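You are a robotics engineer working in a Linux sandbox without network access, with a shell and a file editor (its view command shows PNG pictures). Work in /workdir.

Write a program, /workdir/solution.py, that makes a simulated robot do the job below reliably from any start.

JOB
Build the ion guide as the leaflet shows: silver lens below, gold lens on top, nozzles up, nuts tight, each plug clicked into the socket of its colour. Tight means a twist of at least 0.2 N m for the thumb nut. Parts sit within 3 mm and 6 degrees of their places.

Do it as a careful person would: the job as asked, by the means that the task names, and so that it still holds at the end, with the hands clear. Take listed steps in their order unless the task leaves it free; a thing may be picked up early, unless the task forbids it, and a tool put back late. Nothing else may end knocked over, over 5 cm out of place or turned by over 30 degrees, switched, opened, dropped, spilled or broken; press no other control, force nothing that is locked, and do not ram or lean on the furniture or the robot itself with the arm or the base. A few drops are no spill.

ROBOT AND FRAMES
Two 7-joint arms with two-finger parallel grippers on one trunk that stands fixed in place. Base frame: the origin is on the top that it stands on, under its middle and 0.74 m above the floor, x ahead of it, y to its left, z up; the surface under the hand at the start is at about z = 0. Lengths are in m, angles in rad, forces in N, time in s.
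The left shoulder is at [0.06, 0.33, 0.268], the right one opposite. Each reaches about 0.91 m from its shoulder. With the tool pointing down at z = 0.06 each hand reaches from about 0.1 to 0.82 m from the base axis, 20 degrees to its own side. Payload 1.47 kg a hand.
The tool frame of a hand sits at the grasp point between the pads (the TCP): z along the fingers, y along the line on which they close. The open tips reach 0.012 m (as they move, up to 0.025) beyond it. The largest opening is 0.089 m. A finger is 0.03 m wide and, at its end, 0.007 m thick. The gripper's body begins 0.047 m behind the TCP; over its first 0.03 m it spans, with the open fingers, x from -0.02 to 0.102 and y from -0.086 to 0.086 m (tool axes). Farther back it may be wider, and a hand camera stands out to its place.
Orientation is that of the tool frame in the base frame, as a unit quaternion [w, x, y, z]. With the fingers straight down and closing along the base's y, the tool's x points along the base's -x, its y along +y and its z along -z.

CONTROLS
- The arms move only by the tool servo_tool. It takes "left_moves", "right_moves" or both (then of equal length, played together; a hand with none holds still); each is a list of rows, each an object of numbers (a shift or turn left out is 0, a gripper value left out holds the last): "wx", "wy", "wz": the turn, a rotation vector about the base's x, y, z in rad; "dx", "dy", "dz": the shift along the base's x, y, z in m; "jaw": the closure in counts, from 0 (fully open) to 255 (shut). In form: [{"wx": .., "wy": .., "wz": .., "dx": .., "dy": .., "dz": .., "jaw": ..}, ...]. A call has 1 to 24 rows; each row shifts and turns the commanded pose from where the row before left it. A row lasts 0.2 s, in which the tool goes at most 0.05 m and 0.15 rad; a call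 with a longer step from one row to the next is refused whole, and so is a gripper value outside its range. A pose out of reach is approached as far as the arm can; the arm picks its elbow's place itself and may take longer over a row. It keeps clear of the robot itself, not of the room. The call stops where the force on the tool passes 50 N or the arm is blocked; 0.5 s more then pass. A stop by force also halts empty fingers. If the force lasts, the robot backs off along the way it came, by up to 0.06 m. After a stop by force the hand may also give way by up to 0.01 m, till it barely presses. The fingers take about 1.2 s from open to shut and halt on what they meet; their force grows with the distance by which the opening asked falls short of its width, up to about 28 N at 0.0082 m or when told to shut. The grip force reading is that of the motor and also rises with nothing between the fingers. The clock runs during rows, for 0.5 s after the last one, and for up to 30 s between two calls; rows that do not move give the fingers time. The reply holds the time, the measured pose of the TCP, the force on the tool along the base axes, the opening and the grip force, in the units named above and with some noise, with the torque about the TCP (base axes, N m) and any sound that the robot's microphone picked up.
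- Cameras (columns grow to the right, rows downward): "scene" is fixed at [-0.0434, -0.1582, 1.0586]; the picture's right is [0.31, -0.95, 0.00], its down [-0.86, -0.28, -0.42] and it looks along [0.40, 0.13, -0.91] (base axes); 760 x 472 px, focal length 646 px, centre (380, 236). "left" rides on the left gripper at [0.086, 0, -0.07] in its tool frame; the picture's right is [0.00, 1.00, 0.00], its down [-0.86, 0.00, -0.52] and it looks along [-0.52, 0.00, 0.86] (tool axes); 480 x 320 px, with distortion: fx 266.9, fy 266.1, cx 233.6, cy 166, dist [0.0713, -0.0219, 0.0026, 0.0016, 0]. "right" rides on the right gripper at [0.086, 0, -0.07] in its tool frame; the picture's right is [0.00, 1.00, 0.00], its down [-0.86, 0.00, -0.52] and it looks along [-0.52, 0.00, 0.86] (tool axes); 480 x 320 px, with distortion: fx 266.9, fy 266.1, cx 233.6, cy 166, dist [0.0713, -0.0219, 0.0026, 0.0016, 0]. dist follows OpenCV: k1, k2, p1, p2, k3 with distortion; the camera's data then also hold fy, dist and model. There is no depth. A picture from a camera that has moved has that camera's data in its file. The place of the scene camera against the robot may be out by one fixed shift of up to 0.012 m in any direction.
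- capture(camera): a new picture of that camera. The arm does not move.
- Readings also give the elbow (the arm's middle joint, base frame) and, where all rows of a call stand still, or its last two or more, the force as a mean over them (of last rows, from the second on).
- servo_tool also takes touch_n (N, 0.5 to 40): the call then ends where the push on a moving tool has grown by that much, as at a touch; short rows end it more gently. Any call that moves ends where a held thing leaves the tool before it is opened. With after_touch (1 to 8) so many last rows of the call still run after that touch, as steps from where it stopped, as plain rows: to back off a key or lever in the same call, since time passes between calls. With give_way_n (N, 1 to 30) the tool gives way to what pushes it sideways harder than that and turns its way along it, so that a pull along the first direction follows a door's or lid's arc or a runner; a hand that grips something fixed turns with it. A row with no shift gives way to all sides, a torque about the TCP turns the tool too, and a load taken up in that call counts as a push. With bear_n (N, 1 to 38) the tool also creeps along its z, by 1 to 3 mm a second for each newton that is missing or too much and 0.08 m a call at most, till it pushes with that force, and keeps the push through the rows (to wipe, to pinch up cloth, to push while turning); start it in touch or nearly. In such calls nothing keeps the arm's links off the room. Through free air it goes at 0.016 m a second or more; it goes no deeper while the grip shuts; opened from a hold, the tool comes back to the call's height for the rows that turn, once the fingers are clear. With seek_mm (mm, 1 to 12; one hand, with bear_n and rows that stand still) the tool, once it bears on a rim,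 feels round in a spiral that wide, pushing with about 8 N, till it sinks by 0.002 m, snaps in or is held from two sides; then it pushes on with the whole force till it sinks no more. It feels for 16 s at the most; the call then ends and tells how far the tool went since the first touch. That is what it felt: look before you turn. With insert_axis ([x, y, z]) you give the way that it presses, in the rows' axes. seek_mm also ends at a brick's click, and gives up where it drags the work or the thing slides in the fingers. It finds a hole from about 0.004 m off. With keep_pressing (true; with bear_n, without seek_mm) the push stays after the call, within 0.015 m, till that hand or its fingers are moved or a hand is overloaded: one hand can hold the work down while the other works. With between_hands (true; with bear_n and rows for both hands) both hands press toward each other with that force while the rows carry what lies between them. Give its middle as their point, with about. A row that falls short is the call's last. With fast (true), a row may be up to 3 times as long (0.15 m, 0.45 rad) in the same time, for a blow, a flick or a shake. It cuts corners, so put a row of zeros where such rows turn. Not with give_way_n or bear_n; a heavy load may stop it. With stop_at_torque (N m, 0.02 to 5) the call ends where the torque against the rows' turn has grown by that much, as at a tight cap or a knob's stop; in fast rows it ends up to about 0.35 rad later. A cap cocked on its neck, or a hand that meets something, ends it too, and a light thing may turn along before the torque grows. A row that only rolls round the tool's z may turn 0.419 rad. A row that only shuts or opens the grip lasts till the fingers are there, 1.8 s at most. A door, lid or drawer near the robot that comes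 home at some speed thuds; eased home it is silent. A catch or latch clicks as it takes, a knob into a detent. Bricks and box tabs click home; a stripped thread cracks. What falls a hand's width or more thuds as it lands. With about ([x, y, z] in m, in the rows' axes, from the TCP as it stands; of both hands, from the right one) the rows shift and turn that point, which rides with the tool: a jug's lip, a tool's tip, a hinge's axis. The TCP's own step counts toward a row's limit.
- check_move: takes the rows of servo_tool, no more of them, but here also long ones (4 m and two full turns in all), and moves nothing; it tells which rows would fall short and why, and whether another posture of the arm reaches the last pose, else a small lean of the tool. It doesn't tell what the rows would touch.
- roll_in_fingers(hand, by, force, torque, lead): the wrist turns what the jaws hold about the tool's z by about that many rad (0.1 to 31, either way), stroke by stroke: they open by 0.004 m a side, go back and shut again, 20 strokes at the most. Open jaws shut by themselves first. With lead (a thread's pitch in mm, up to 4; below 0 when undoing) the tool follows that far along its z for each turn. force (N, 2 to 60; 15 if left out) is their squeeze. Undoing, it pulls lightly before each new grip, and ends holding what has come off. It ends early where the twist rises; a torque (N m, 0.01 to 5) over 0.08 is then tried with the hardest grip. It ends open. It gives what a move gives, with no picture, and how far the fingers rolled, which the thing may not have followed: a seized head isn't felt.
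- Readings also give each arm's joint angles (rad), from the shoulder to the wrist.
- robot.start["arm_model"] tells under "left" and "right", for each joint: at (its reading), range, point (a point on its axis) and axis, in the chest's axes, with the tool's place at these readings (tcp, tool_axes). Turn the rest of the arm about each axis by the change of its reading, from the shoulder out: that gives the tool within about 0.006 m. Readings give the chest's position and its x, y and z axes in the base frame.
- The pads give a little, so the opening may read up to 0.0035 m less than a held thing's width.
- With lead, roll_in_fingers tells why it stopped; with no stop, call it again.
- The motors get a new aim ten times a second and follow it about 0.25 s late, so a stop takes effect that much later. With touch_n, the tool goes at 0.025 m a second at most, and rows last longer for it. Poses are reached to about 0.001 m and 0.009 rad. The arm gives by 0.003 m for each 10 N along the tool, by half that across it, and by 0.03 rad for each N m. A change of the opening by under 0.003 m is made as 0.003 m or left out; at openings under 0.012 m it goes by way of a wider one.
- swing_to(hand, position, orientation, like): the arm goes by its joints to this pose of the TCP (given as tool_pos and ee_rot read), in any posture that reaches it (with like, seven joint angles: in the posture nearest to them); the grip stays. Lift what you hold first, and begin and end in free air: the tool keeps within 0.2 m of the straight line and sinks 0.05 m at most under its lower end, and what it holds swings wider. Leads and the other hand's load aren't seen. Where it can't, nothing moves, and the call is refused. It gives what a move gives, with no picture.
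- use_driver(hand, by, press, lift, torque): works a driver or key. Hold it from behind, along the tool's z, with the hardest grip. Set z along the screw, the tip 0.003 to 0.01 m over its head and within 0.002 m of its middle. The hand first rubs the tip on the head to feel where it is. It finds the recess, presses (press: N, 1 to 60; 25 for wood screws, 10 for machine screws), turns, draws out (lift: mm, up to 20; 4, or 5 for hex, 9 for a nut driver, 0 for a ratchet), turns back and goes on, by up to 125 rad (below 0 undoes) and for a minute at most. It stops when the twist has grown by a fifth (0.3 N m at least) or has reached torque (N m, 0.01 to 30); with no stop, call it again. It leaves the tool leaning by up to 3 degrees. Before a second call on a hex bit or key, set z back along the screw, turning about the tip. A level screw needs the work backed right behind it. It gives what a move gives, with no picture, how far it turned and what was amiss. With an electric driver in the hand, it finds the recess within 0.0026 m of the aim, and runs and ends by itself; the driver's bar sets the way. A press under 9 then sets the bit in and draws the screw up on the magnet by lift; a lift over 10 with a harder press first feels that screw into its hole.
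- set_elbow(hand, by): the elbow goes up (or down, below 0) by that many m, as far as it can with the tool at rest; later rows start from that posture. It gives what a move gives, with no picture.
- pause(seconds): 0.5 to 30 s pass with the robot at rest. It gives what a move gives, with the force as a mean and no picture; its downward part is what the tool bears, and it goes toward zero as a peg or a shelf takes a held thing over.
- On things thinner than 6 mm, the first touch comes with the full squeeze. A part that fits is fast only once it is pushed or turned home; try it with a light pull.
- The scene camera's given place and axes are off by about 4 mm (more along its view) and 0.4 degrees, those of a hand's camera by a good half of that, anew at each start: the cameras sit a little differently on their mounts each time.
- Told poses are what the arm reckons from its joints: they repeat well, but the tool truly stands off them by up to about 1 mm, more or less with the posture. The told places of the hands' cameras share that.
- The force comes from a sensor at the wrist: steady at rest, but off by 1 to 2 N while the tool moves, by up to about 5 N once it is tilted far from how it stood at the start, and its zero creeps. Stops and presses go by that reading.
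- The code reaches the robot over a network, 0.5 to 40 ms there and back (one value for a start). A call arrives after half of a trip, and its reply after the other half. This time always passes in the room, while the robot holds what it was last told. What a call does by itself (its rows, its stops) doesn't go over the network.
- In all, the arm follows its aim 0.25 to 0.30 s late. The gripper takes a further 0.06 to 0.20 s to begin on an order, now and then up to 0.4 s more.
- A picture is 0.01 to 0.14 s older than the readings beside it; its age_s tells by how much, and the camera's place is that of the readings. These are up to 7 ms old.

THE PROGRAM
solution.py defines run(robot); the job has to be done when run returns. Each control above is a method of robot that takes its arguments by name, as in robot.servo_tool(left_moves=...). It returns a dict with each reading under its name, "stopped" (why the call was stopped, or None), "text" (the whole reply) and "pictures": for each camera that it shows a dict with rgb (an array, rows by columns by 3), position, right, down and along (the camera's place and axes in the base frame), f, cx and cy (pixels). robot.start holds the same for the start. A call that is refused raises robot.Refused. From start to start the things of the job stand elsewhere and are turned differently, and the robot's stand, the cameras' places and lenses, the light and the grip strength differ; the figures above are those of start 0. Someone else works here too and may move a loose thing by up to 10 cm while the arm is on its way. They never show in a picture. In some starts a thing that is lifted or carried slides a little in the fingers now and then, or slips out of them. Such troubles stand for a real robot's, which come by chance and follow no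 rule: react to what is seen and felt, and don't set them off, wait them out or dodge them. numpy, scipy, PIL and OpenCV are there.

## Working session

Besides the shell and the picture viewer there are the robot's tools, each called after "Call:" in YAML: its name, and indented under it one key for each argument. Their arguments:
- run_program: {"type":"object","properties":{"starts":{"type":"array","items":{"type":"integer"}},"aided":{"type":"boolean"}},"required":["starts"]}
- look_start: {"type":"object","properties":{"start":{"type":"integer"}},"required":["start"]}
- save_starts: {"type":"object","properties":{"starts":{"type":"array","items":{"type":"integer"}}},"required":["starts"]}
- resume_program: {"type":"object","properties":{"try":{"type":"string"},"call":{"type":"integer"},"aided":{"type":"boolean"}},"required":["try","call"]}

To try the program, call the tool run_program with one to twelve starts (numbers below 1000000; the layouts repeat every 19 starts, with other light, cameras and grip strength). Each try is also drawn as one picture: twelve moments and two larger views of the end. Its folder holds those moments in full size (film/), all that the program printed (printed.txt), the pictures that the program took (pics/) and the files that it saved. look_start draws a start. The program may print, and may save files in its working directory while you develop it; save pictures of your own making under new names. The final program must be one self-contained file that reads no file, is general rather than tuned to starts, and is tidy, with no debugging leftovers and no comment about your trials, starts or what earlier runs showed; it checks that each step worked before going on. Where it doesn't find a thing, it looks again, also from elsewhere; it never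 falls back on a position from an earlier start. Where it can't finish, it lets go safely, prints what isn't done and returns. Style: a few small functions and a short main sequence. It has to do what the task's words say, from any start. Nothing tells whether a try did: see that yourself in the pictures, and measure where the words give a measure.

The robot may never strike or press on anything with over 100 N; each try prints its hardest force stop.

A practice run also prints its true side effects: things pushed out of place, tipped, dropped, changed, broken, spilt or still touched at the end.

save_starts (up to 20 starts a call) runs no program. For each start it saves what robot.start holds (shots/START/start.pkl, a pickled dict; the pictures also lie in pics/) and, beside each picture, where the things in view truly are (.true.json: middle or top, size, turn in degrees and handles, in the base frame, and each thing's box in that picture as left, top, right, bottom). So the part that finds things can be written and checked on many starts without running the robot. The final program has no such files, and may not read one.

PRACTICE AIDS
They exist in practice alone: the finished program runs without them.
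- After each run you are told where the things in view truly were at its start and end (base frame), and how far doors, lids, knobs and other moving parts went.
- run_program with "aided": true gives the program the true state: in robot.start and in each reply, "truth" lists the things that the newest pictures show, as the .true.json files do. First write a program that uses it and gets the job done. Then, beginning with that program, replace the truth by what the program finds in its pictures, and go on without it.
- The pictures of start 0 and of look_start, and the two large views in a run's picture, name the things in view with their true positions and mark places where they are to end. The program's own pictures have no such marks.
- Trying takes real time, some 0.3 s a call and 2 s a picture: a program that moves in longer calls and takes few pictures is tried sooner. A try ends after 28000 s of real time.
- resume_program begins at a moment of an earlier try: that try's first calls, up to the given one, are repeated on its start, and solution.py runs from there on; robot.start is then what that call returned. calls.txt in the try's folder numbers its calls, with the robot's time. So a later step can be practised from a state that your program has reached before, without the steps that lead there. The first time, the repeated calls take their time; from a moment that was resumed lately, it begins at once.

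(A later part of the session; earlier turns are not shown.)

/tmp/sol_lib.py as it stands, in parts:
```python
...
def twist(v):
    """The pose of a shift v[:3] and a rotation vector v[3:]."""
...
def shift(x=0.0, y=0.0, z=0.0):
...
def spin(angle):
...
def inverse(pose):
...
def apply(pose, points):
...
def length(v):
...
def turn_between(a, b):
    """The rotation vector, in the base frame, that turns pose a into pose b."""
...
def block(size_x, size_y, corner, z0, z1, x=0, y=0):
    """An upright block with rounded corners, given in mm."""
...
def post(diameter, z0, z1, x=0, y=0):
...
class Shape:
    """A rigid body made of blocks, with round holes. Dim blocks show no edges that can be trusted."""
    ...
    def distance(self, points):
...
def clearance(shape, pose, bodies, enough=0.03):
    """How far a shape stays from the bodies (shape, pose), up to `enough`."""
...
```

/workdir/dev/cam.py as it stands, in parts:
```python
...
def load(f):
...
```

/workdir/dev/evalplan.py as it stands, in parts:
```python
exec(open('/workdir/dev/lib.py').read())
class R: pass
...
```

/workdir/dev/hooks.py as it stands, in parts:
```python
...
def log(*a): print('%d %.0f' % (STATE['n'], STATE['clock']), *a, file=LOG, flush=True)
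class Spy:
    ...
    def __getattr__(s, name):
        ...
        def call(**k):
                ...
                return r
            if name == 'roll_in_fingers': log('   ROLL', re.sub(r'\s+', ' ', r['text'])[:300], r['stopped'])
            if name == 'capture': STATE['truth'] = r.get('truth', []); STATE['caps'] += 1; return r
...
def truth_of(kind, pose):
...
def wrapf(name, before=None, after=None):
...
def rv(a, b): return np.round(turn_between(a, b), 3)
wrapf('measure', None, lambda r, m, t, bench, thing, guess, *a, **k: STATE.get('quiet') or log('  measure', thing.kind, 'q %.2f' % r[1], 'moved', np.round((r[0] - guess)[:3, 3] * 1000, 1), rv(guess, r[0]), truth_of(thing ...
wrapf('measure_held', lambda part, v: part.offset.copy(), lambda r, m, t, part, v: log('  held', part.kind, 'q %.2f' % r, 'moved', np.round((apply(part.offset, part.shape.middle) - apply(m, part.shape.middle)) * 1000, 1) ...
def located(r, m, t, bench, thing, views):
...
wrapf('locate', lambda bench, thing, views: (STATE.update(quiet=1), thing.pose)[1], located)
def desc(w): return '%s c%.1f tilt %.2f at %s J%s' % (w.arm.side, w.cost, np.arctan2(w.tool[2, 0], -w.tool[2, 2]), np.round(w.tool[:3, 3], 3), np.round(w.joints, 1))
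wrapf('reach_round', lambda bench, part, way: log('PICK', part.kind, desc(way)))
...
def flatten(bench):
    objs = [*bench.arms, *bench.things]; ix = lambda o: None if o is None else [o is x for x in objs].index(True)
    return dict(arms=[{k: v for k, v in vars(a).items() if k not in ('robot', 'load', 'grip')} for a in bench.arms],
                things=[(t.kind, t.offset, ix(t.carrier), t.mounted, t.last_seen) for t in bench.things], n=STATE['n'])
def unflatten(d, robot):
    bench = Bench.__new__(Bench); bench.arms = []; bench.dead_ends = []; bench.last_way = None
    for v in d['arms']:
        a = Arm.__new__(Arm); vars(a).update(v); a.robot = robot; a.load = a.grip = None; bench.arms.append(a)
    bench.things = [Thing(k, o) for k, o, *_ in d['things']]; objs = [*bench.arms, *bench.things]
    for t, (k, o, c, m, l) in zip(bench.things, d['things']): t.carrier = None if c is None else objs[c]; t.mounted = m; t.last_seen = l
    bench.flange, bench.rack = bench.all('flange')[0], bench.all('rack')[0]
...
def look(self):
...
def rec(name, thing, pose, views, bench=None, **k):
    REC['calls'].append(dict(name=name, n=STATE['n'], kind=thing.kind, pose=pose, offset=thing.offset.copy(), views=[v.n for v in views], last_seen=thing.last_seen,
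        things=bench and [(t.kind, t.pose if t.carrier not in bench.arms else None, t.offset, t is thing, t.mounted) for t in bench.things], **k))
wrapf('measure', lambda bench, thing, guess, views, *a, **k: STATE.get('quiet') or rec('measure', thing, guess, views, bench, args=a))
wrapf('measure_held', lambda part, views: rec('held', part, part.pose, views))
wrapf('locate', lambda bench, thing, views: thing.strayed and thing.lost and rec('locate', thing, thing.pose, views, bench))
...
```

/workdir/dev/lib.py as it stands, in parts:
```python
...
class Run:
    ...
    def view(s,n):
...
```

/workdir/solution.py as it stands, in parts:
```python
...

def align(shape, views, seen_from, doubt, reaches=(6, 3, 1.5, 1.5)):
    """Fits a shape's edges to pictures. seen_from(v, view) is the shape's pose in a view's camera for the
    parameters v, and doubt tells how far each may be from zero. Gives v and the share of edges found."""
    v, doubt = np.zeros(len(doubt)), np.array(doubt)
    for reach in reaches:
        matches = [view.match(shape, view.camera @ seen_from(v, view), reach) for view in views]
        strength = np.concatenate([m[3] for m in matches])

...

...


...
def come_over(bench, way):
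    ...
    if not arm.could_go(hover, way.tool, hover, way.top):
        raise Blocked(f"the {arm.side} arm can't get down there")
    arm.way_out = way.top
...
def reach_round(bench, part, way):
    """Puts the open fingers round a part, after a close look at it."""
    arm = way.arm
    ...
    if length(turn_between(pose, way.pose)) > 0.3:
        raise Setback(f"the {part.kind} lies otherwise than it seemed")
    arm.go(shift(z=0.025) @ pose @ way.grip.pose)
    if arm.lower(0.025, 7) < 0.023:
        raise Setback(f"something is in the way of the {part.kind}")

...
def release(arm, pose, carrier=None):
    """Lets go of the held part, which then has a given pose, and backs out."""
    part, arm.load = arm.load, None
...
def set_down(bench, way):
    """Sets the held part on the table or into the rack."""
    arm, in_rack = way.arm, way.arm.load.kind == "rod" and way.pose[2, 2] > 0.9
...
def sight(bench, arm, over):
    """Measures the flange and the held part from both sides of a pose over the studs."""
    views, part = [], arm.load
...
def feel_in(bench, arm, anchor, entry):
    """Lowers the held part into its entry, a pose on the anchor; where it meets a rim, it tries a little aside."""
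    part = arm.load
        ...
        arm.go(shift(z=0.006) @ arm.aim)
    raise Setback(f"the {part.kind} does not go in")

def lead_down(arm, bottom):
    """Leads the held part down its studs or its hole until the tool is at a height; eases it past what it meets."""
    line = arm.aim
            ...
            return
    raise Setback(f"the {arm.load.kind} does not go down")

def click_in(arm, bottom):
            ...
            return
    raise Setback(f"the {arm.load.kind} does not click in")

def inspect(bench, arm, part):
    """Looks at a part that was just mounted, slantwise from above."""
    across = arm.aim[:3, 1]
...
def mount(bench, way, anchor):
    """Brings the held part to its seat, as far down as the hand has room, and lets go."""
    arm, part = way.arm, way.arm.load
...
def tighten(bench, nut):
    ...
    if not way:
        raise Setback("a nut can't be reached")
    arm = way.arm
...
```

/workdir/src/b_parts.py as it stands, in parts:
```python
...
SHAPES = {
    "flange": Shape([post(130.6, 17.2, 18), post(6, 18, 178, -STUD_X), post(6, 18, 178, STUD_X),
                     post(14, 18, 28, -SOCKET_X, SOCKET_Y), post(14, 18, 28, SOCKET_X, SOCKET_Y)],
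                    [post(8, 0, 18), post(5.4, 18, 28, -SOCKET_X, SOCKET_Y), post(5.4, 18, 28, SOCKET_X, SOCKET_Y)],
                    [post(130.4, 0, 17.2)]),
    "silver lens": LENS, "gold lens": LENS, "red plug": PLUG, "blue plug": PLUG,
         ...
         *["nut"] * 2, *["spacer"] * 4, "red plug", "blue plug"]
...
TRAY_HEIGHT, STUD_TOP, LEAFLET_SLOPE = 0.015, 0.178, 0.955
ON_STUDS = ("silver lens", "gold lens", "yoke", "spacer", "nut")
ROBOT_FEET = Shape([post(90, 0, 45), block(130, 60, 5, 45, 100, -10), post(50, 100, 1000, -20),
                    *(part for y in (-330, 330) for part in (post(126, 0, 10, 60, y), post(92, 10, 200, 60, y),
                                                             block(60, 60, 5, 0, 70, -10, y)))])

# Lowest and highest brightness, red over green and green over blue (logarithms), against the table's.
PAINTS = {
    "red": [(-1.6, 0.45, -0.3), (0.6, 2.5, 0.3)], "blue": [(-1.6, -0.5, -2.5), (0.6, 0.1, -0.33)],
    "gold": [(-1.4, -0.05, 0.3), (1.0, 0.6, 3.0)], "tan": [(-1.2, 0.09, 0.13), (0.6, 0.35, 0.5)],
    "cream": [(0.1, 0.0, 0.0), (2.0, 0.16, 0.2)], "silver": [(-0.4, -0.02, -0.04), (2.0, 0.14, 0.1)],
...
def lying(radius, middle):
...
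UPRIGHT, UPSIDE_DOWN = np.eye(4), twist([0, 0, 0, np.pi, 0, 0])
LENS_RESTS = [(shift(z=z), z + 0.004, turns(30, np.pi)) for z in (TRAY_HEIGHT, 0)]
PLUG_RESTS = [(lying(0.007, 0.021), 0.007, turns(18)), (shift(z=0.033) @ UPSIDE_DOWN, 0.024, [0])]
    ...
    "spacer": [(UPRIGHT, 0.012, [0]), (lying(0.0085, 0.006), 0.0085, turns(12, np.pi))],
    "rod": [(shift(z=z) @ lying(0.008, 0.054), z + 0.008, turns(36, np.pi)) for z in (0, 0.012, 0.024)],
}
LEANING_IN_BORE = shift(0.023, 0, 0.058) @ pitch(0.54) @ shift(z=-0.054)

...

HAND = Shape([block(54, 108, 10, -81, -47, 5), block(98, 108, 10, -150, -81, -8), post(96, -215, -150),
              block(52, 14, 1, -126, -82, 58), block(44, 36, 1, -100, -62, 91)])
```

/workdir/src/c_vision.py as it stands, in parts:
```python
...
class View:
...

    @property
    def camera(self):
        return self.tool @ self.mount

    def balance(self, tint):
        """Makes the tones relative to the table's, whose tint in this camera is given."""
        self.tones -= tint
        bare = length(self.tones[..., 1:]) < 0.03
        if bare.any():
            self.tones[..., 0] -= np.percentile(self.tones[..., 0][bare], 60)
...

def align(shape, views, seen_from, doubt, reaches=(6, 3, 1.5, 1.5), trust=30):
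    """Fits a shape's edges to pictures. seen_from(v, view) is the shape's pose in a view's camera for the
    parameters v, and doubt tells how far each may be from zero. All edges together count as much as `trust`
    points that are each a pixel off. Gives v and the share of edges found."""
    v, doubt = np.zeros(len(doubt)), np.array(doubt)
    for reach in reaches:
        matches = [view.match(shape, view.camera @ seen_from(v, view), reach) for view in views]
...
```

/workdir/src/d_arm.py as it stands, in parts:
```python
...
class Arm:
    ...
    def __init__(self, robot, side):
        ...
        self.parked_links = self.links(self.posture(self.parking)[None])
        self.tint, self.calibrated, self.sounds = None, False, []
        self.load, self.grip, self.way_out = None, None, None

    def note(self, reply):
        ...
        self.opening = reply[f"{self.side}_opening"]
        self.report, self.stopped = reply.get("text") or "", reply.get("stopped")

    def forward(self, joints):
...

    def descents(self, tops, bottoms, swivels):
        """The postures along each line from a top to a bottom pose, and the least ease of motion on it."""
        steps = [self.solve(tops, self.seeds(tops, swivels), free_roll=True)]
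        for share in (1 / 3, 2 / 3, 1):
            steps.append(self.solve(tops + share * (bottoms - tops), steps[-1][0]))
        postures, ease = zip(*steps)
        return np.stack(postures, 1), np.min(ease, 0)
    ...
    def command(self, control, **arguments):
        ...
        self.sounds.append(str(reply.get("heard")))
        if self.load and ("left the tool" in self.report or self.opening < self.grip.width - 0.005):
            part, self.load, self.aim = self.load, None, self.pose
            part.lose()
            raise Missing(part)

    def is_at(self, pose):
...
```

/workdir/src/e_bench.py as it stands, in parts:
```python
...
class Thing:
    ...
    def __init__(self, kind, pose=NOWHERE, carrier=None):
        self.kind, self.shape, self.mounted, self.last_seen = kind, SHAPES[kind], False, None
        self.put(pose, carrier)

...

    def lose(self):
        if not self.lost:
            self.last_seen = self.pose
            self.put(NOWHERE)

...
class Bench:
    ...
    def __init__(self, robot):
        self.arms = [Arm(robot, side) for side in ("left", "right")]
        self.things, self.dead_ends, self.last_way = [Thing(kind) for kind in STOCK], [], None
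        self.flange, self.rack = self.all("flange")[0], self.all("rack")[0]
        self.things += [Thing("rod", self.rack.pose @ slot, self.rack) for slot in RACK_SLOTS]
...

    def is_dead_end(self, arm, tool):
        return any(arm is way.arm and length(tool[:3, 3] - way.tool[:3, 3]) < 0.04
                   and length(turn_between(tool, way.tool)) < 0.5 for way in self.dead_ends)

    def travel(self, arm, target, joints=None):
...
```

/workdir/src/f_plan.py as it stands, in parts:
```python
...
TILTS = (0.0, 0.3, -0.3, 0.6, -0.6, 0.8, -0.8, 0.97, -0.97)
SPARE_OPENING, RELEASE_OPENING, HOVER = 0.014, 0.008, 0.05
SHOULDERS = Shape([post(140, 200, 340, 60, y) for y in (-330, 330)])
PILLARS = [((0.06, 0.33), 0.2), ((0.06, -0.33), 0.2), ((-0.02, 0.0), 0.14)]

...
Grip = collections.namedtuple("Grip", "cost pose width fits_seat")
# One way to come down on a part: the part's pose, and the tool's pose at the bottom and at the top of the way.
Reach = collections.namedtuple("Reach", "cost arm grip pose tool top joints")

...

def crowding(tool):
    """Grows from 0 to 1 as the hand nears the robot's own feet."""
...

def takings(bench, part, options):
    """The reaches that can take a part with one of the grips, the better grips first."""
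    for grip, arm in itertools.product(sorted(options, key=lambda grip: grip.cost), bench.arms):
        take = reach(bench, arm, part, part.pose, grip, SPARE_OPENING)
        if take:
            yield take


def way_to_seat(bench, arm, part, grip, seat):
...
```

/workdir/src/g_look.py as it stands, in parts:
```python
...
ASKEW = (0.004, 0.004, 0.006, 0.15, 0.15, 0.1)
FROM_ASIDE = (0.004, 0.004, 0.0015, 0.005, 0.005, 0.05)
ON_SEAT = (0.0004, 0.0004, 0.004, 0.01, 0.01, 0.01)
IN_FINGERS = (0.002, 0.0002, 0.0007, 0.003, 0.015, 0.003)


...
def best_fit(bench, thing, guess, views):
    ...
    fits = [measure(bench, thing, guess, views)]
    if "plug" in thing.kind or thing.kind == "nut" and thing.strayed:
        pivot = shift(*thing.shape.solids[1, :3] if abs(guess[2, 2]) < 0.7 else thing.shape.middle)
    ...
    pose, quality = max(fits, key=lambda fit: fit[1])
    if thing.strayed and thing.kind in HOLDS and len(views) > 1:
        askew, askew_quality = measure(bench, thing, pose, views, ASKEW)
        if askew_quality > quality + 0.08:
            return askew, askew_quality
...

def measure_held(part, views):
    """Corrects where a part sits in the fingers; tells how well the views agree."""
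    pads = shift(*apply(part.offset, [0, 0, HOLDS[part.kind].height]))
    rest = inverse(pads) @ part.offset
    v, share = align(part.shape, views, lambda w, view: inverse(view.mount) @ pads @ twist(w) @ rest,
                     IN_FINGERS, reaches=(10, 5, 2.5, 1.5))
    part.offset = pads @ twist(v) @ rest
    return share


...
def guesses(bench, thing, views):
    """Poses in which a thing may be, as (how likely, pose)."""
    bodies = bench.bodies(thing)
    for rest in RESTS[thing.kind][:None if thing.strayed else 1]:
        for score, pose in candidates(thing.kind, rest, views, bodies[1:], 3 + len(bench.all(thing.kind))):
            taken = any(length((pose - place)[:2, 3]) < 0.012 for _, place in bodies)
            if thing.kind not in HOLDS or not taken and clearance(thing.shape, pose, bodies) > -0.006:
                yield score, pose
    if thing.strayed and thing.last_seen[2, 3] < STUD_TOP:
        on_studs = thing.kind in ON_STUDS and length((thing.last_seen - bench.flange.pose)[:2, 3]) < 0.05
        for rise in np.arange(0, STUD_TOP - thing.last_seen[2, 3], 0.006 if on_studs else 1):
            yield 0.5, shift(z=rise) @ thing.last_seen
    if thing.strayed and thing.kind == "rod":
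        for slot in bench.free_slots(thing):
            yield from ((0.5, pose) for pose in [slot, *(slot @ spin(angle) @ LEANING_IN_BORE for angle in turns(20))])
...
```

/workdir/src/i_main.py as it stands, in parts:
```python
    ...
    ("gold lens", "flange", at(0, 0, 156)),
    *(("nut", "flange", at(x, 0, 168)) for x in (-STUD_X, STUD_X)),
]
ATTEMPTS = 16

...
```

```bash
cd /workdir && cp -r src old/src_018 && python - <<'E'
def sub(p,*pairs):
    s=open(p).read()
    for a,b in pairs:
        assert s.count(a)==1,(p,a,s.count(a))
        s=s.replace(a,b)
    open(p,'w').write(s)
sub('src/c_vision.py',
('''def align(shape, views, seen_from, doubt, reaches=(6, 3, 1.5, 1.5), trust=30):
    """Fits a shape's edges to pictures. seen_from(v, view) is the shape's pose in a view's camera for the
    parameters v, and doubt tells how far each may be from zero. All edges together count as much as `trust`
    points that are each a pixel off. Gives v and the share of edges found."""
    v, doubt = np.zeros(len(doubt)), np.array(doubt)
''','''def align(shape, views, seen_from, doubt, reaches=(6, 3, 1.5, 1.5)):
    """Fits a shape's edges to pictures. seen_from(v, view) is the shape's pose in a view's camera for the
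    parameters v, and doubt tells how far each may be from zero. Gives v and the share of edges found."""
    v, doubt = np.zeros(len(doubt)), np.array(doubt)
    trust = len(views) * shape.radius / 0.0008  # neighbouring edge points err alike, so a small thing tells little
'''))
sub('src/b_parts.py',
('''HAND = Shape([block(54, 108, 10, -81, -47, 5), block(98, 108, 10, -150, -81, -8), post(96, -215, -150),
              block(52, 14, 1, -126, -82, 58), block(44, 36, 1, -100, -62, 91)])''',
'''HAND = Shape([block(54, 108, 10, -81, -47, 5), block(98, 108, 10, -150, -81, -8), post(96, -295, -150),
              block(52, 14, 1, -126, -82, 58), block(44, 36, 1, -100, -62, 91)])'''),
('''                                                             block(60, 60, 5, 0, 70, -10, y)))])
''','''                                                             block(60, 60, 5, 0, 70, -10, y)))])
# The room round its own feet, mast and shoulders that the robot keeps a hand out of.
ROBOT_BERTH = Shape([post(100, 0, 45), block(140, 70, 10, 45, 105, -10), post(62, 100, 1000, -20),
                     *(post(*size, 60, y) for y in (-330, 330)
                       for size in ((146, 0, 45), (128, 45, 90), (112, 90, 205), (200, 205, 335)))])
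'''),
('''    "rod": [(shift(z=z) @ lying(0.008, 0.054), z + 0.008, turns(36, np.pi)) for z in (0, 0.012, 0.024)],
}
''','''    "rod": [(lying(0.008, 0.054), 0.008, turns(36, np.pi))],
}
LEDGES = (0.0, 0.011, 0.022)
'''),
('''LENS_RESTS = [(shift(z=z), z + 0.004, turns(30, np.pi)) for z in (TRAY_HEIGHT, 0)]''',
 '''LENS_RESTS = [(shift(z=z), z + 0.004, turns(30, np.pi)) for z in (TRAY_HEIGHT, 0)]'''))
sub('src/d_arm.py',
('''    def descents(self, tops, bottoms, swivels):
        """The postures along each line from a top to a bottom pose, and the least ease of motion on it."""
        steps = [self.solve(tops, self.seeds(tops, swivels), free_roll=True)]
        for share in (1 / 3, 2 / 3, 1):
            steps.append(self.solve(tops + share * (bottoms - tops), steps[-1][0]))
''','''    def follow(self, routes, swivels):
        """The postures along each of some routes (rows of poses), and the least ease of motion on it."""
        steps = [self.solve(routes[:, 0], self.seeds(routes[:, 0], swivels), free_roll=True)]
        for poses in routes.swapaxes(0, 1)[1:]:
            steps.append(self.solve(poses, steps[-1][0]))
'''),
('''        self.tint, self.calibrated, self.sounds = None, False, []
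        self.load, self.grip, self.way_out = None, None, None
''','''        self.tint, self.calibrated, self.sounds = None, False, []
        self.load, self.grip, self.as_taken, self.way = None, None, None, None
'''),
('''        self.report, self.stopped = reply.get("text") or "", reply.get("stopped")
''','''        self.stopped = reply.get("stopped") or ""
'''),
('''        if self.load and ("left the tool" in self.report or self.opening < self.grip.width - 0.005):
            part, self.load, self.aim = self.load, None, self.pose
            part.lose()
            raise Missing(part)
''','''        if self.load and ("left the tool" in self.stopped or self.opening < self.grip.width - 0.005):
            part, self.load, self.aim = self.load, None, self.pose
            part.lose()
            raise Missing(part)
        return reply
'''))
sub('src/e_bench.py',
('''        self.kind, self.shape, self.mounted, self.last_seen = kind, SHAPES[kind], False, None
''','''        self.kind, self.shape = kind, SHAPES[kind]
        self.mounted, self.strayed, self.bound_for = False, False, None
'''),
('''    @property
    def strayed(self):
        return self.last_seen is not None

    def lose(self):
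        if not self.lost:
            self.last_seen = self.pose
            self.put(NOWHERE)
''','''    def lose(self):
        self.strayed = True
        self.put(NOWHERE)
'''),
('''    def is_dead_end(self, arm, tool):
        return any(arm is way.arm and length(tool[:3, 3] - way.tool[:3, 3]) < 0.04
                   and length(turn_between(tool, way.tool)) < 0.5 for way in self.dead_ends)
''','''    def misgiving(self, arm, tool):
        """How much a tool pose is like those that failed before; 1 or more rules it out."""
        return sum(max(1.2 - length(turn_between(tool, way.tool)) / 0.5, 0) for way in self.dead_ends
                   if arm is way.arm and length(tool[:3, 3] - way.tool[:3, 3]) < 0.04)
'''))
s=open('src/f_plan.py').read()
a=s.index('def crowding(tool)'); b=s.index('def takings(')
s=s[:a]+'''def crowding(tool, opening):
    """Grows from 0 to 1 as the hand nears the robot itself; at 1 the robot won't go there."""
    jaws = fingers(round(1000 * opening))
    return 1 - min(clearance(shape, tool, [(ROBOT_BERTH, UPRIGHT)], 0.05) for shape in (HAND, jaws)) / 0.05


def berthed(pose):
    """The nearest pose that is well away from the robot's own pillars."""
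    for pillar, berth in PILLARS:
        away = pose[:2, 3] - pillar
        pose = shift(*away * max(berth / length(away) - 1, 0)) @ pose
    return pose


def route_to(tool, height, taking):
    """Five poses from a height down to a tool pose. A hand that takes something beside one of the robot's
    pillars comes down farther out, and then goes in along its fingers."""
    hover = corner = shift(z=HOVER) @ tool
    if taking and not np.allclose(berthed(tool), tool):
        hover = tool @ shift(z=-HOVER)
        corner = berthed(hover)
    return np.array([*(shift(z=share * (height - corner[2, 3])) @ corner for share in (1, 0.5, 0)), hover, tool])


def way_is_free(bench, way, postures, bodies):
    points = way.arm.links(postures)
    poses = [*way.route[:-1], *(way.route[:-1] + way.route[1:]) / 2]
    return (points[:, 2].min() > 0.08 and length(points[:, None] - bench.other(way.arm).parked_links).min() > 0.15
            and all(shape.distance(apply(inverse(pose), points)).min() > 0.075 for shape, pose in bodies[1:])
            and all(hand_gap(pose, [way.opening], bodies) > 0 and crowding(pose, way.opening) < 1 for pose in poses))


def reach(bench, arm, part, pose, grip, spare, slides=(0.0,)):
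    """The best way for an arm to a part in a pose, or None. The hand is open by `spare` there;
    where it has no room, it may stop short by one of the slides."""
    bodies, poses, opening = bench.bodies(part), alike(part.kind, pose, grip), min(grip.width + spare, WIDE_OPEN)
    if not len(poses):
        return None
    routes = [route_to(tool, TRAVEL_HEIGHT + HOLDS[part.kind].height, spare in SPARE_OPENINGS) for tool in poses @ grip.pose]
    swivels, routes = np.repeat([0, -0.7, 0.7], len(poses)), np.array(3 * routes)
    postures, ease = arm.follow(routes, swivels)
    costs, best = 0.1 / np.maximum(ease, 1e-3) + np.abs(swivels) + 10 * spare, None
    for i in np.argsort(costs)[:np.count_nonzero(ease > 0.04)]:
        if best and best.cost < costs[i] + 0.3:
            break
        for slide in slides:
            tool = shift(z=slide) @ routes[i, -1]
            gap = hand_gap(tool, (grip.width, opening), bodies)
            if gap > 0:
                risks = crowding(tool, opening), bench.misgiving(arm, tool)
                cost = costs[i] + 10 * slide + max(0, 1 - gap / 0.008) + 2 * sum(risks)
                route = route_to(tool, routes[i, 0, 2, 3], False) if slide else routes[i]
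                way = Reach(cost, arm, grip, opening, poses[i % len(poses)], tool, route, postures[i, 0])
                if max(risks) < 1 and not (best and best.cost < cost) and way_is_free(bench, way, postures[i], bodies):
                    best = way
                break
    return best


'''+s[b:]
open('src/f_plan.py','w').write(s)
sub('src/f_plan.py',
('''SPARE_OPENING, RELEASE_OPENING, HOVER = 0.014, 0.008, 0.05
SHOULDERS = Shape([post(140, 200, 340, 60, y) for y in (-330, 330)])
''','''SPARE_OPENINGS, RELEASE_OPENING, HOVER = (0.014, 0.05), 0.008, 0.05
'''),
('''# One way to come down on a part: the part's pose, and the tool's pose at the bottom and at the top of the way.
Reach = collections.namedtuple("Reach", "cost arm grip pose tool top joints")''',
'''# One way to a part: the part's pose, the tool's pose there, the route down to it and the posture at its top.
Reach = collections.namedtuple("Reach", "cost arm grip opening pose tool route joints")'''),
('''    """The reaches that can take a part with one of the grips, the better grips first."""
    for grip, arm in itertools.product(sorted(options, key=lambda grip: grip.cost), bench.arms):
        take = reach(bench, arm, part, part.pose, grip, SPARE_OPENING)
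        if take:
            yield take
''','''    """The reaches that can take a part with one of the grips, the better grips first.
    Close to a pillar, wide open fingers may pass on either side of it."""
    spares = SPARE_OPENINGS[:1 + (length(berthed(part.pose)[:2, 3] - part.pose[:2, 3]) > 0.06)]
    for grip, arm in itertools.product(sorted(options, key=lambda grip: grip.cost), bench.arms):
        if take := cheapest(filter(None, (reach(bench, arm, part, part.pose, grip, spare) for spare in spares))):
            yield take
'''))
sub('src/g_look.py',
('''FROM_ASIDE = (0.004, 0.004, 0.0015, 0.005, 0.005, 0.05)''','''FROM_ASIDE = (0.004, 0.004, 0.001, 0.003, 0.003, 0.05)'''),
('''IN_FINGERS = (0.002, 0.0002, 0.0007, 0.003, 0.015, 0.003)
''','''IN_FINGERS = (0.001, 0.0002, 0.001, 0.003, 0.015, 0.003)
SLID_IN_FINGERS = (0.003, 0.0002, 0.005, 0.003, 0.1, 0.003)
NUDGES = [(0, 0), (0.004, 0), (-0.004, 0), (0, 0.004), (0, -0.004)]
'''),
('''def measure_held(part, views):
    """Corrects where a part sits in the fingers; tells how well the views agree."""
    pads = shift(*apply(part.offset, [0, 0, HOLDS[part.kind].height]))
    rest = inverse(pads) @ part.offset
    v, share = align(part.shape, views, lambda w, view: inverse(view.mount) @ pads @ twist(w) @ rest,
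                     IN_FINGERS, reaches=(10, 5, 2.5, 1.5))
    part.offset = pads @ twist(v) @ rest
    return share
''','''def measure_held(arm, views):
    """Corrects where the held part sits in the fingers, in which it may have slid."""
    part = arm.load
    pads = shift(*apply(arm.as_taken, [0, 0, HOLDS[part.kind].height]))
    rest = inverse(pads) @ arm.as_taken

    def fit(doubt, slide=0.0):
        start = shift(*slide * arm.pose[2, :3]) @ pads
        v, share = align(part.shape, views, lambda w, view: inverse(view.mount) @ start @ twist(w) @ rest,
                         doubt, reaches=(10, 5, 2.5, 1.5))
        return share - 0.15 * (doubt is SLID_IN_FINGERS), start @ twist(v) @ rest

    fits = [fit(IN_FINGERS), fit(SLID_IN_FINGERS), fit(SLID_IN_FINGERS, -0.006)]
    share, part.offset = max(fits, key=lambda fit: fit[0])
    if share < 0.15:
        raise Setback(f"the {part.kind} does not sit in the fingers as it should")
    return share
'''),
('''    bodies = bench.bodies(thing)
    for rest in RESTS[thing.kind][:None if thing.strayed else 1]:
        for score, pose in candidates(thing.kind, rest, views, bodies[1:], 3 + len(bench.all(thing.kind))):
            taken = any(length((pose - place)[:2, 3]) < 0.012 for _, place in bodies)
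            if thing.kind not in HOLDS or not taken and clearance(thing.shape, pose, bodies) > -0.006:
                yield score, pose
    if thing.strayed and thing.last_seen[2, 3] < STUD_TOP:
        on_studs = thing.kind in ON_STUDS and length((thing.last_seen - bench.flange.pose)[:2, 3]) < 0.05
        for rise in np.arange(0, STUD_TOP - thing.last_seen[2, 3], 0.006 if on_studs else 1):
            yield 0.5, shift(z=rise) @ thing.last_seen
    if thing.strayed and thing.kind == "rod":
''','''    bodies, rests = bench.bodies(thing), RESTS[thing.kind]
    anywhere = thing.strayed and thing.kind in HOLDS
    for (rest, z, angles), ledge in itertools.product(rests, LEDGES) if anywhere else [(rests[0], 0)]:
        rest = shift(z=ledge) @ rest, z + ledge, angles
        for score, pose in candidates(thing.kind, rest, views, bodies[1:], 3 + len(bench.all(thing.kind))):
            middle = apply(pose, thing.shape.middle)
            taken = any(length(middle - apply(place, shape.middle)) < 0.015 for shape, place in bodies
                        if shape.radius < 2 * thing.shape.radius)
            gap = clearance(thing.shape, pose, bodies)
            if thing.kind not in HOLDS or not taken and gap > -0.006 and (gap < 0.006 or not ledge):
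                yield score, pose
    if anywhere and thing.bound_for is not None:
        for rise in np.arange(0, STUD_TOP - thing.bound_for[2, 3], 0.006) if thing.kind in ON_STUDS else (0, 0.004):
            yield 0.5, shift(z=rise) @ thing.bound_for
    if anywhere and thing.kind == "rod":
'''),
('''    if thing.strayed and thing.kind in HOLDS and len(views) > 1:
        askew, askew_quality = measure(bench, thing, pose, views, ASKEW)
        if askew_quality > quality + 0.08:''','''    if thing.strayed and thing.kind in HOLDS and len(views) > 1 and quality > 0.05:
        askew, askew_quality = measure(bench, thing, pose, views, ASKEW)
        if askew_quality > quality + 0.08:'''))
E
cat > src/h_skills.py <<'E'


# ---------------------------------------------------------------- handling

# Where to try an entry (mm along and across the camera's line of sight, along which it judges least well).
HOPS = sorted(itertools.product(range(-4, 5), (0, 0.9, -0.9, 1.8, -1.8)), key=lambda hop: hop[0] ** 2 + 3 * hop[1] ** 2)[:25]
PIN_LENGTH, BORE_LENGTH = 0.009, 0.012
THREAD_PITCH, NUT_TORQUE, NUT_HOME = 0.001, 0.35, 0.160


def come_over(bench, way):
    arm, bench.last_way = way.arm, way
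    bench.travel(arm, way.route[0], way.joints)
    if not arm.load:
        arm.set_jaws(way.opening)
    if not arm.could_go(*way.route[2:]):
        raise Blocked(f"the {arm.side} arm can't get down there")
    arm.way = way


def back_out(arm):
    """Leaves the work by the route on which the hand came."""
    if arm.way:
        top, _, corner, hover, tool = arm.way.route
        if np.allclose(top[:2, 3], tool[:2, 3]):
            arm.move(shift(z=max(top[2, 3] - arm.aim[2, 3], 0)) @ arm.aim)
        else:
            arm.move(*[hover, corner, top][int(arm.aim[2, 3] > hover[2, 3] - 0.005) + (arm.aim[2, 3] > hover[2, 3] + 0.01):])
        arm.way = None


def reach_round(bench, part, way):
    """Puts the open fingers round a part, after a close look at it."""
    arm, (corner, hover) = way.arm, way.route[2:4]
    come_over(bench, way)
    arm.go(corner, hover)
    views = [arm.look()]
    pose, quality = max((best_fit(bench, part, shift(*nudge) @ way.pose, views) for nudge in NUDGES), key=lambda f: f[1])
    if quality < 0.3:
        raise Missing(part)
    part.put(pose, part.carrier)
    if length(turn_between(pose, way.pose)) > 0.3:
        raise Setback(f"the {part.kind} lies otherwise than it seemed")
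    tool = pose @ way.grip.pose
    arm.go(shift(*(hover - way.tool)[:3, 3] / 2) @ tool)
    if not arm.move(tool, touch_n=7) and not arm.is_at(tool):
        raise Setback(f"something is in the way of the {part.kind}")


def pick(bench, part, way):
    arm = way.arm
    reach_round(bench, part, way)
    arm.set_jaws(0)
    if abs(arm.opening - way.grip.width) > 0.003:
        raise Missing(part)
    arm.as_taken = inverse(way.grip.pose)
    arm.as_taken[[0, 2], 3] = (inverse(arm.pose) @ part.pose)[[0, 2], 3]
    arm.load, arm.grip, part.carrier, part.offset = part, way.grip, arm, arm.as_taken
    back_out(arm)


def release(arm, pose, carrier=None):
    """Lets go of the held part, which then has a given pose, and backs out."""
    part, arm.load = arm.load, None
    part.put(pose, carrier)
    arm.set_jaws(arm.opening + RELEASE_OPENING)
    back_out(arm)


def set_down(bench, way):
    """Sets the held part on the table or into the rack."""
    arm, in_rack = way.arm, way.arm.load.kind == "rod" and way.pose[2, 2] > 0.9
    come_over(bench, way)
    arm.go(shift(z=HOVER) @ way.tool)
    if in_rack:
        feel_in(bench, arm, bench.rack, shift(z=BORE_LENGTH) @ inverse(bench.rack.pose) @ way.pose)
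    arm.lower(arm.aim[2, 3] - way.tool[2, 3] + 0.002, 6)
    release(arm, way.pose)


def remeasure(bench, thing, views, held=None):
    """Measures the flange, the rack or a mounted part anew; what stands on the table is taken to stand level."""
    views, guess = [view.behind([(held.shape, view.tool @ held.offset)] if held else []) for view in views], thing.pose
    if not thing.carrier:
        guess = shift(*guess[:2, 3]) @ spin(np.arctan2(guess[1, 0], guess[0, 0]))
    pose, quality = measure(bench, thing, guess, views, FROM_ASIDE)
    if quality < 0.2:
        raise Missing(thing)
    thing.put(pose, thing.carrier)


def sight(bench, arm, over):
    """Measures the flange and the held part from both sides of a pose over the studs."""
    views = []
    for side in (-0.04, 0.04):
        arm.go(over @ shift(y=side))
        views.append(arm.look())
    measure_held(arm, views)
    remeasure(bench, bench.flange, views, arm.load)
    arm.go(over)


def aside(tool, hop):
    across = tool[:3, 1]
    return shift(*0.001 * (hop[0] * np.cross(across, [0, 0, 1]) + hop[1] * across)) @ tool


def feel_in(bench, arm, anchor, entry):
    """Lowers the held part into its entry, a pose on the anchor; where it meets a rim, it tries a little aside."""
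    part = arm.load

    def hover(height):
        return shift(z=height) @ anchor.pose @ entry @ inverse(part.offset)

    arm.go(hover(0.008))
    for count, hop in enumerate(HOPS):
        if count % 8 == 0:
            views = [arm.look()]
            measure_held(arm, views)
            if part.kind == "rod":
                remeasure(bench, anchor, views, part)
        arm.go(aside(hover(0.004), hop))
        if arm.lower(0.010, 6, speed=0.01) > 0.008:
            return
        arm.go(shift(z=0.005) @ arm.aim)
    raise Setback(f"the {part.kind} does not go in")


def lead_down(arm, bottom):
    """Leads the held part down its studs or its hole until the tool is at a height; eases it past what it meets."""
    line = arm.aim
    for count, hop in enumerate(HOPS[:7]):
        if count:
            arm.go(aside(shift(z=arm.aim[2, 3] + 0.003 - line[2, 3]) @ line, hop))
        arm.lower(arm.aim[2, 3] - bottom + 0.002, 10)
        if arm.pose[2, 3] < bottom + 0.003:
            return
    raise Setback(f"the {arm.load.kind} does not go down")


def click_in(arm, bottom):
    for force in (28, 38):
        arm.lower(arm.aim[2, 3] - bottom + 0.014, force, speed=0.01)
        if any("snap" in sound or "click" in sound for sound in arm.sounds):
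            return
    raise Setback(f"the {arm.load.kind} does not click in")


def inspect(bench, arm, part):
    """Looks at a part that was just mounted, slantwise from above."""
    across = arm.aim[:3, 1]
    arm.move(pointing([*part.pose[:2, 3], TRAVEL_HEIGHT], np.arctan2(-across[0], across[1])) @ shift(0.06))
    views = [arm.look()]
    remeasure(bench, bench.flange, views)
    pose, quality = measure(bench, part, part.pose, views, ON_SEAT)
    if quality < 0.2 or abs(pose[2, 3] - part.pose[2, 3]) > 0.005:
        raise Missing(part)


def mount(bench, way, anchor):
    """Brings the held part to its seat, as far down as the hand has room, and lets go."""
    arm, part = way.arm, way.arm.load
    seat, height = inverse(anchor.pose) @ way.pose, way.pose[2, 3]
    seated, part.bound_for = way.pose @ way.grip.pose, way.pose
    come_over(bench, way)
    sight(bench, arm, shift(z=STUD_TOP + 0.02 - height) @ seated)
    arm.sounds.clear()
    feel_in(bench, arm, anchor, shift(z=STUD_TOP - height if part.kind in ON_STUDS else PIN_LENGTH) @ seat)
    bottom = (anchor.pose @ seat @ inverse(part.offset) + way.tool - seated)[2, 3]
    (click_in if part.kind in PLUGS else lead_down)(arm, bottom)
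    release(arm, anchor.pose @ seat, anchor)
    if part.kind not in PLUGS:
        inspect(bench, arm, part)
    part.mounted = True


def screw(bench, nut, height):
    """Screws a nut down to a height over the flange's foot; tells whether it came tight before that."""
    way = cheapest(takings(bench, nut, [next(grips(nut))]))
    if not way:
        raise Setback("a nut can't be reached")
    arm, tight = way.arm, False
    reach_round(bench, nut, way)
    for _ in range(6):
        angle = (nut.offset[2, 3] - height) / THREAD_PITCH * 2 * np.pi
        if tight or angle < 1:
            break
        reply = arm.command("roll_in_fingers", hand=arm.side, by=min(angle, 20), lead=1000 * THREAD_PITCH, torque=NUT_TORQUE)
        nut.offset = shift(z=-THREAD_PITCH * reply.get("fingers rolled", 0) / (2 * np.pi)) @ nut.offset
        arm.aim, tight = arm.pose, "twist" in arm.stopped
    back_out(arm)
    inspect(bench, arm, nut)
    return tight and nut.offset[2, 3] < NUT_HOME + 0.003


def tighten(bench):
    """Runs both nuts down and tightens them by turns: one alone would tip the upper yoke over on the rods."""
    nuts = bench.all("nut", mounted=True)
    for _ in range(6):
        height = min(max(nut.offset[2, 3] for nut in nuts) - 0.0013, NUT_HOME + 0.0005)
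        if all([screw(bench, nut, min(height, nut.offset[2, 3] - 0.0005)) for nut in nuts]):
            return True
    raise Failure("the nuts do not come tight")
E
python - <<'E'
def sub(p,*pairs):
    s=open(p).read()
    for a,b in pairs:
        assert s.count(a)==1,(p,a,s.count(a))
        s=s.replace(a,b)
    open(p,'w').write(s)
import os; os.chdir('/workdir')
sub('src/b_parts.py',('''ON_STUDS = ("silver lens", "gold lens", "yoke", "spacer", "nut")''','''ON_STUDS, PLUGS = ("silver lens", "gold lens", "yoke", "spacer", "nut"), ("red plug", "blue plug")'''))
sub('src/g_look.py',('''if "plug" in thing.kind or''','''if thing.kind in PLUGS or'''))
s=open('src/i_main.py').read()
a=s.index('ATTEMPTS =')
s=s[:a].replace('at(x, 0, 168)','at(x, 0, 166)')+'''ATTEMPTS = 40


def fetch(bench, kind, seat):
    """Picks up a part of a kind, if possible so that it can go straight to its seat; gives the arm that holds it."""
    parts = [part for part in bench.all(kind) if part.strayed] or bench.all(kind)
    for plan, part in itertools.product((taking_for_seat, taking_for_detour), parts):
        if way := plan(bench, part, seat):
            pick(bench, part, way)
            return way.arm
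    if not bench.dead_ends:
        raise Failure(f"no {kind} can be reached")
    bench.dead_ends.clear()
    raise Missing(parts[0])


def install(bench, kind, anchor_kind, seat):
    """Moves a part of a kind to its seat, or to where it is better to take; tells whether the seat is filled."""
    anchor = bench.all(anchor_kind, mounted=anchor_kind != "flange")[0]
    goal = anchor.pose @ seat
    for part in bench.all(kind):
        if kind not in PLUGS and length((part.pose - goal)[:3, 3]) < 0.004 and part.carrier not in bench.arms:
            part.put(goal, anchor)
            part.mounted = True
            return True
    arm = next((arm for arm in bench.arms if arm.load), None) or fetch(bench, kind, goal)
    holding = bench, arm, arm.load, arm.grip
    direct = way_to_seat(*holding, goal)
    if not direct or bench.regrip:
        if way := cheapest(ways_aside(*holding, goal)) or cheapest(ways_aside(*holding, None)):
            set_down(bench, way)
            return False
    if not direct:
        raise Failure(f"there is no place for the {kind}")
    mount(bench, direct, anchor)
    return True


def recover(bench, setback):
    """Gets the hands clear, notes what not to try again, and looks for what has gone astray."""
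    missing = isinstance(setback, Missing)
    bench.regrip = type(setback) is Setback and any(arm.load for arm in bench.arms)
    if bench.last_way and not bench.regrip and not (missing and setback.thing.lost):
        bench.dead_ends.append(bench.last_way)
    if missing:
        (bench.flange if setback.thing.mounted else setback.thing).lose()
    for arm in bench.arms:
        if arm.way and not arm.load and arm.opening < arm.way.opening - 0.003:
            arm.set_jaws(arm.way.opening)
        back_out(arm)
    loose = [thing for thing in bench.things if not thing.mounted and thing.carrier not in bench.arms]
    if any(thing.strayed and thing.lost for thing in loose):
        search(bench, [], loose)


def persist(bench, task, *arguments):
    """Works at a task until it tells that it is done."""
    setback = None
    bench.dead_ends.clear()
    for _ in range(ATTEMPTS):
        try:
            bench.regrip = False
            if setback:
                recover(bench, setback)
            if task(bench, *arguments):
                return
            setback = None
        except Setback as error:
            setback = error
    raise Failure(str(setback or "too many attempts"))


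def put_away(bench, arm):
    """Sets the held part on a free spot, if need be just as it is held."""
    bench.dead_ends.clear()
    for way in itertools.islice(ways_aside(bench, arm, arm.load, arm.grip, None), 4):
        with contextlib.suppress(Blocked):
            return set_down(bench, way)
        back_out(arm)
    spot = next(spot for spot in free_spots(bench, arm.load) if spot[2, 2] < 0.9 or arm.load.kind != "rod")
    over = shift(*(spot - arm.load.pose)[:2, 3]) @ arm.aim
    arm.move(over)
    arm.lower(over[2, 3], 6)
    release(arm, arm.load.pose)
    arm.move(over)


def leave_off(bench):
    """Sets down what is still held and takes the hands clear."""
    for arm in sorted(bench.arms, key=lambda arm: not arm.way and not arm.load):
        with contextlib.suppress(Setback):
            back_out(arm)
            if arm.load:
                put_away(bench, arm)
        back_out(arm)
        arm.swing(arm.parking)


def run(robot):
    bench = Bench(robot)
    for arm in bench.arms:
        arm.move(shift(z=0.34 - arm.aim[2, 3]) @ arm.aim)
    try:
        persist(bench, get_to_know)
        for step in STEPS:
            persist(bench, install, *step)
        persist(bench, tighten)
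    except Failure as failure:
        loose = [thing.kind for thing in bench.things if thing.kind in HOLDS and not thing.mounted]
        print(f"Not finished: {failure}. Not mounted: {', '.join(loose) or 'nothing'}. The nuts are not both tight.")
    leave_off(bench)
'''
open('src/i_main.py','w').write(s)
sub('src/e_bench.py',('''        self.things, self.dead_ends, self.last_way = [Thing(kind) for kind in STOCK], [], None
''','''        self.things = [Thing(kind) for kind in STOCK]
        self.dead_ends, self.last_way, self.regrip = [], None, False
'''))
sub('dev/hooks.py',
('''wrapf('measure_held', lambda part, v: part.offset.copy(), lambda r, m, t, part, v: log('  held', part.kind, 'q %.2f' % r, 'moved', np.round((apply(part.offset, part.shape.middle) - apply(m, part.shape.middle)) * 1000, 1), rv(m, part.offset), truth_of(part.kind, part.pose), ))''',
'''def held_log(r, m, t, arm, v):
    part = arm.load; m = arm.as_taken
    log('  held', part.kind, 'q %.2f' % r, 'moved', np.round((apply(part.offset, part.shape.middle) - apply(m, part.shape.middle)) * 1000, 1), rv(m, part.offset), truth_of(part.kind, part.pose))
wrapf('measure_held', None, held_log)
def fit_log(r, m, t, bench, thing, guess, views):
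    STATE['quiet'] = m
    if not m and np.allclose(guess, bench.last_way.pose): rec('measure', thing, guess, views, bench, args=()); STATE['fits'] = []
    if not m:
        STATE['fits'].append(r)
        if len(STATE['fits']) == len(NUDGES):
            p, q = max(STATE['fits'], key=lambda f: f[1]); g = bench.last_way.pose
            log('  measure', thing.kind, 'q %.2f' % q, 'moved', np.round((p - g)[:3, 3] * 1000, 1), rv(g, p), truth_of(thing.kind, p))
wrapf('best_fit', lambda *a: (STATE.get('quiet'), STATE.update(quiet=1))[0], fit_log)'''),
('''wrapf('measure_held', lambda part, views: rec('held', part, part.pose, views))''','''wrapf('measure_held', lambda arm, views: rec('held', arm.load, arm.load.pose, views, as_taken=arm.as_taken))'''),
('''last_seen=thing.last_seen,''','''bound_for=thing.bound_for, strayed=thing.strayed,'''),
('''if k not in ('robot', 'load', 'grip')}''','''if k not in ('robot', 'load', 'grip', 'way')}'''),
('''t.mounted, t.last_seen) for''','''t.mounted, t.strayed) for'''),
('''a.load = a.grip = None;''','''a.load = a.grip = a.way = a.as_taken = None;'''),
('''bench.last_way = None
''','''bench.last_way = None; bench.regrip = False
'''),
('''t.last_seen = l''','''t.strayed = l is True'''),
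('''            if name == 'roll_in_fingers': log('   ROLL', re.sub(r'\\s+', ' ', r['text'])[:300], r['stopped'])
''',''),
("""'%s c%.1f tilt %.2f at %s J%s' % (w.arm.side, w.cost, np.arctan2(w.tool[2, 0], -w.tool[2, 2]),""","""'%s c%.1f w%.0f tilt %.2f at %s J%s' % (w.arm.side, w.cost, w.opening * 1000, np.arctan2(w.tool[2, 0], -w.tool[2, 2]),"""))
E
cat dev/evalplan.py dev/allplan.sh
```

```text
exec(open('/workdir/dev/lib.py').read())
class R: pass
def blank_bench(i):
    r=R(); r.start=pickle.load(open(f'/workdir/shots/{i}/start.pkl','rb')); return Bench(r)
def truth_bench(i):
    b=blank_bench(i)
    for t in survey(i)[1]:
        k=NAMES[t['name']]; p=tpose(t)
        if k=='leaflet': p=shift(t['centre'][0]-.0965,t['centre'][1],0)@pitch(-LEAFLET_SLOPE)
        if k=='rod' or any(x.kind==k and length(x.pose[:3,3]-p[:3,3])<.01 for x in b.things): continue
        [x for x in b.all(k) if x.lost][0].put(p)
    return b
def tl(r): return np.arctan2(r.tool[2,0],-r.tool[2,2])
def plan_step(b,kind,seat):
    txt=kind[:3]+':'
    for _ in range(4):
        P=[p for p in b.all(kind) if not p.lost]
        if not P: return txt+'NOT IN TRUTH'
        p=P[0]; w=taking_for_seat(b,p,seat)
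        if w:
            l=way_to_seat(b,w.arm,p,w.grip,seat)
            p.put(seat,b.flange); p.mounted=True
            return txt+'%s%.1f c%.1f+%.1f g%.1f s%d'%(w.arm.side[0],tl(w),w.cost,l.cost,w.grip.cost,1000*(l.tool-l.pose@l.grip.pose)[2,3]+.5)
        w=taking_for_detour(b,p,seat)
        if not w: break
        l=cheapest(ways_aside(b,w.arm,p,w.grip,seat)) or cheapest(ways_aside(b,w.arm,p,w.grip,None))
        txt+='via(%s%.1f c%.1f g%.1f to %s z%.1f)'%(w.arm.side[0],tl(w),w.cost,w.grip.cost,np.round(l.pose[:2,3],2),l.pose[2,2]); p.put(l.pose)
    txt+='FAIL at %s'%np.round(p.pose[:2,3],3); p.put(seat,b.flange); p.mounted=True
    return txt
if __name__=='__main__':
  for i in map(int,sys.argv[1:]):
    b=truth_bench(i); t0=time.time()
    out=[plan_step(b,kind,b.flange.pose@(shift(z=.034) if a=='yoke' else UPRIGHT)@s) for kind,a,s in STEPS]
    print(i,'%.0fs'%(time.time()-t0),' | '.join(out),flush=True)
export OMP_NUM_THREADS=1 OPENBLAS_NUM_THREADS=1; (python dev/evalplan.py 0 1 2 3 4 5 6 7 8 9 > /tmp/p1.txt &  python dev/evalplan.py 10 11 12 13 14 15 16 17 18 > /tmp/p2.txt; wait); cat /tmp/p1.txt /tmp/p2.txt | python -c "
import sys,re
for l in sys.stdin:
    P=l.strip().split(' | '); h=P[0].split()[:2]; P[0]=' '.join(P[0].split()[2:])
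    print(*h,*[p for p in P if 'FAIL' in p or 'via' in p or 'NOT' in p or max(map(float,re.findall(r'[c+](\d+\.\d)',p)))>2.4],sep=' | ')
"
```

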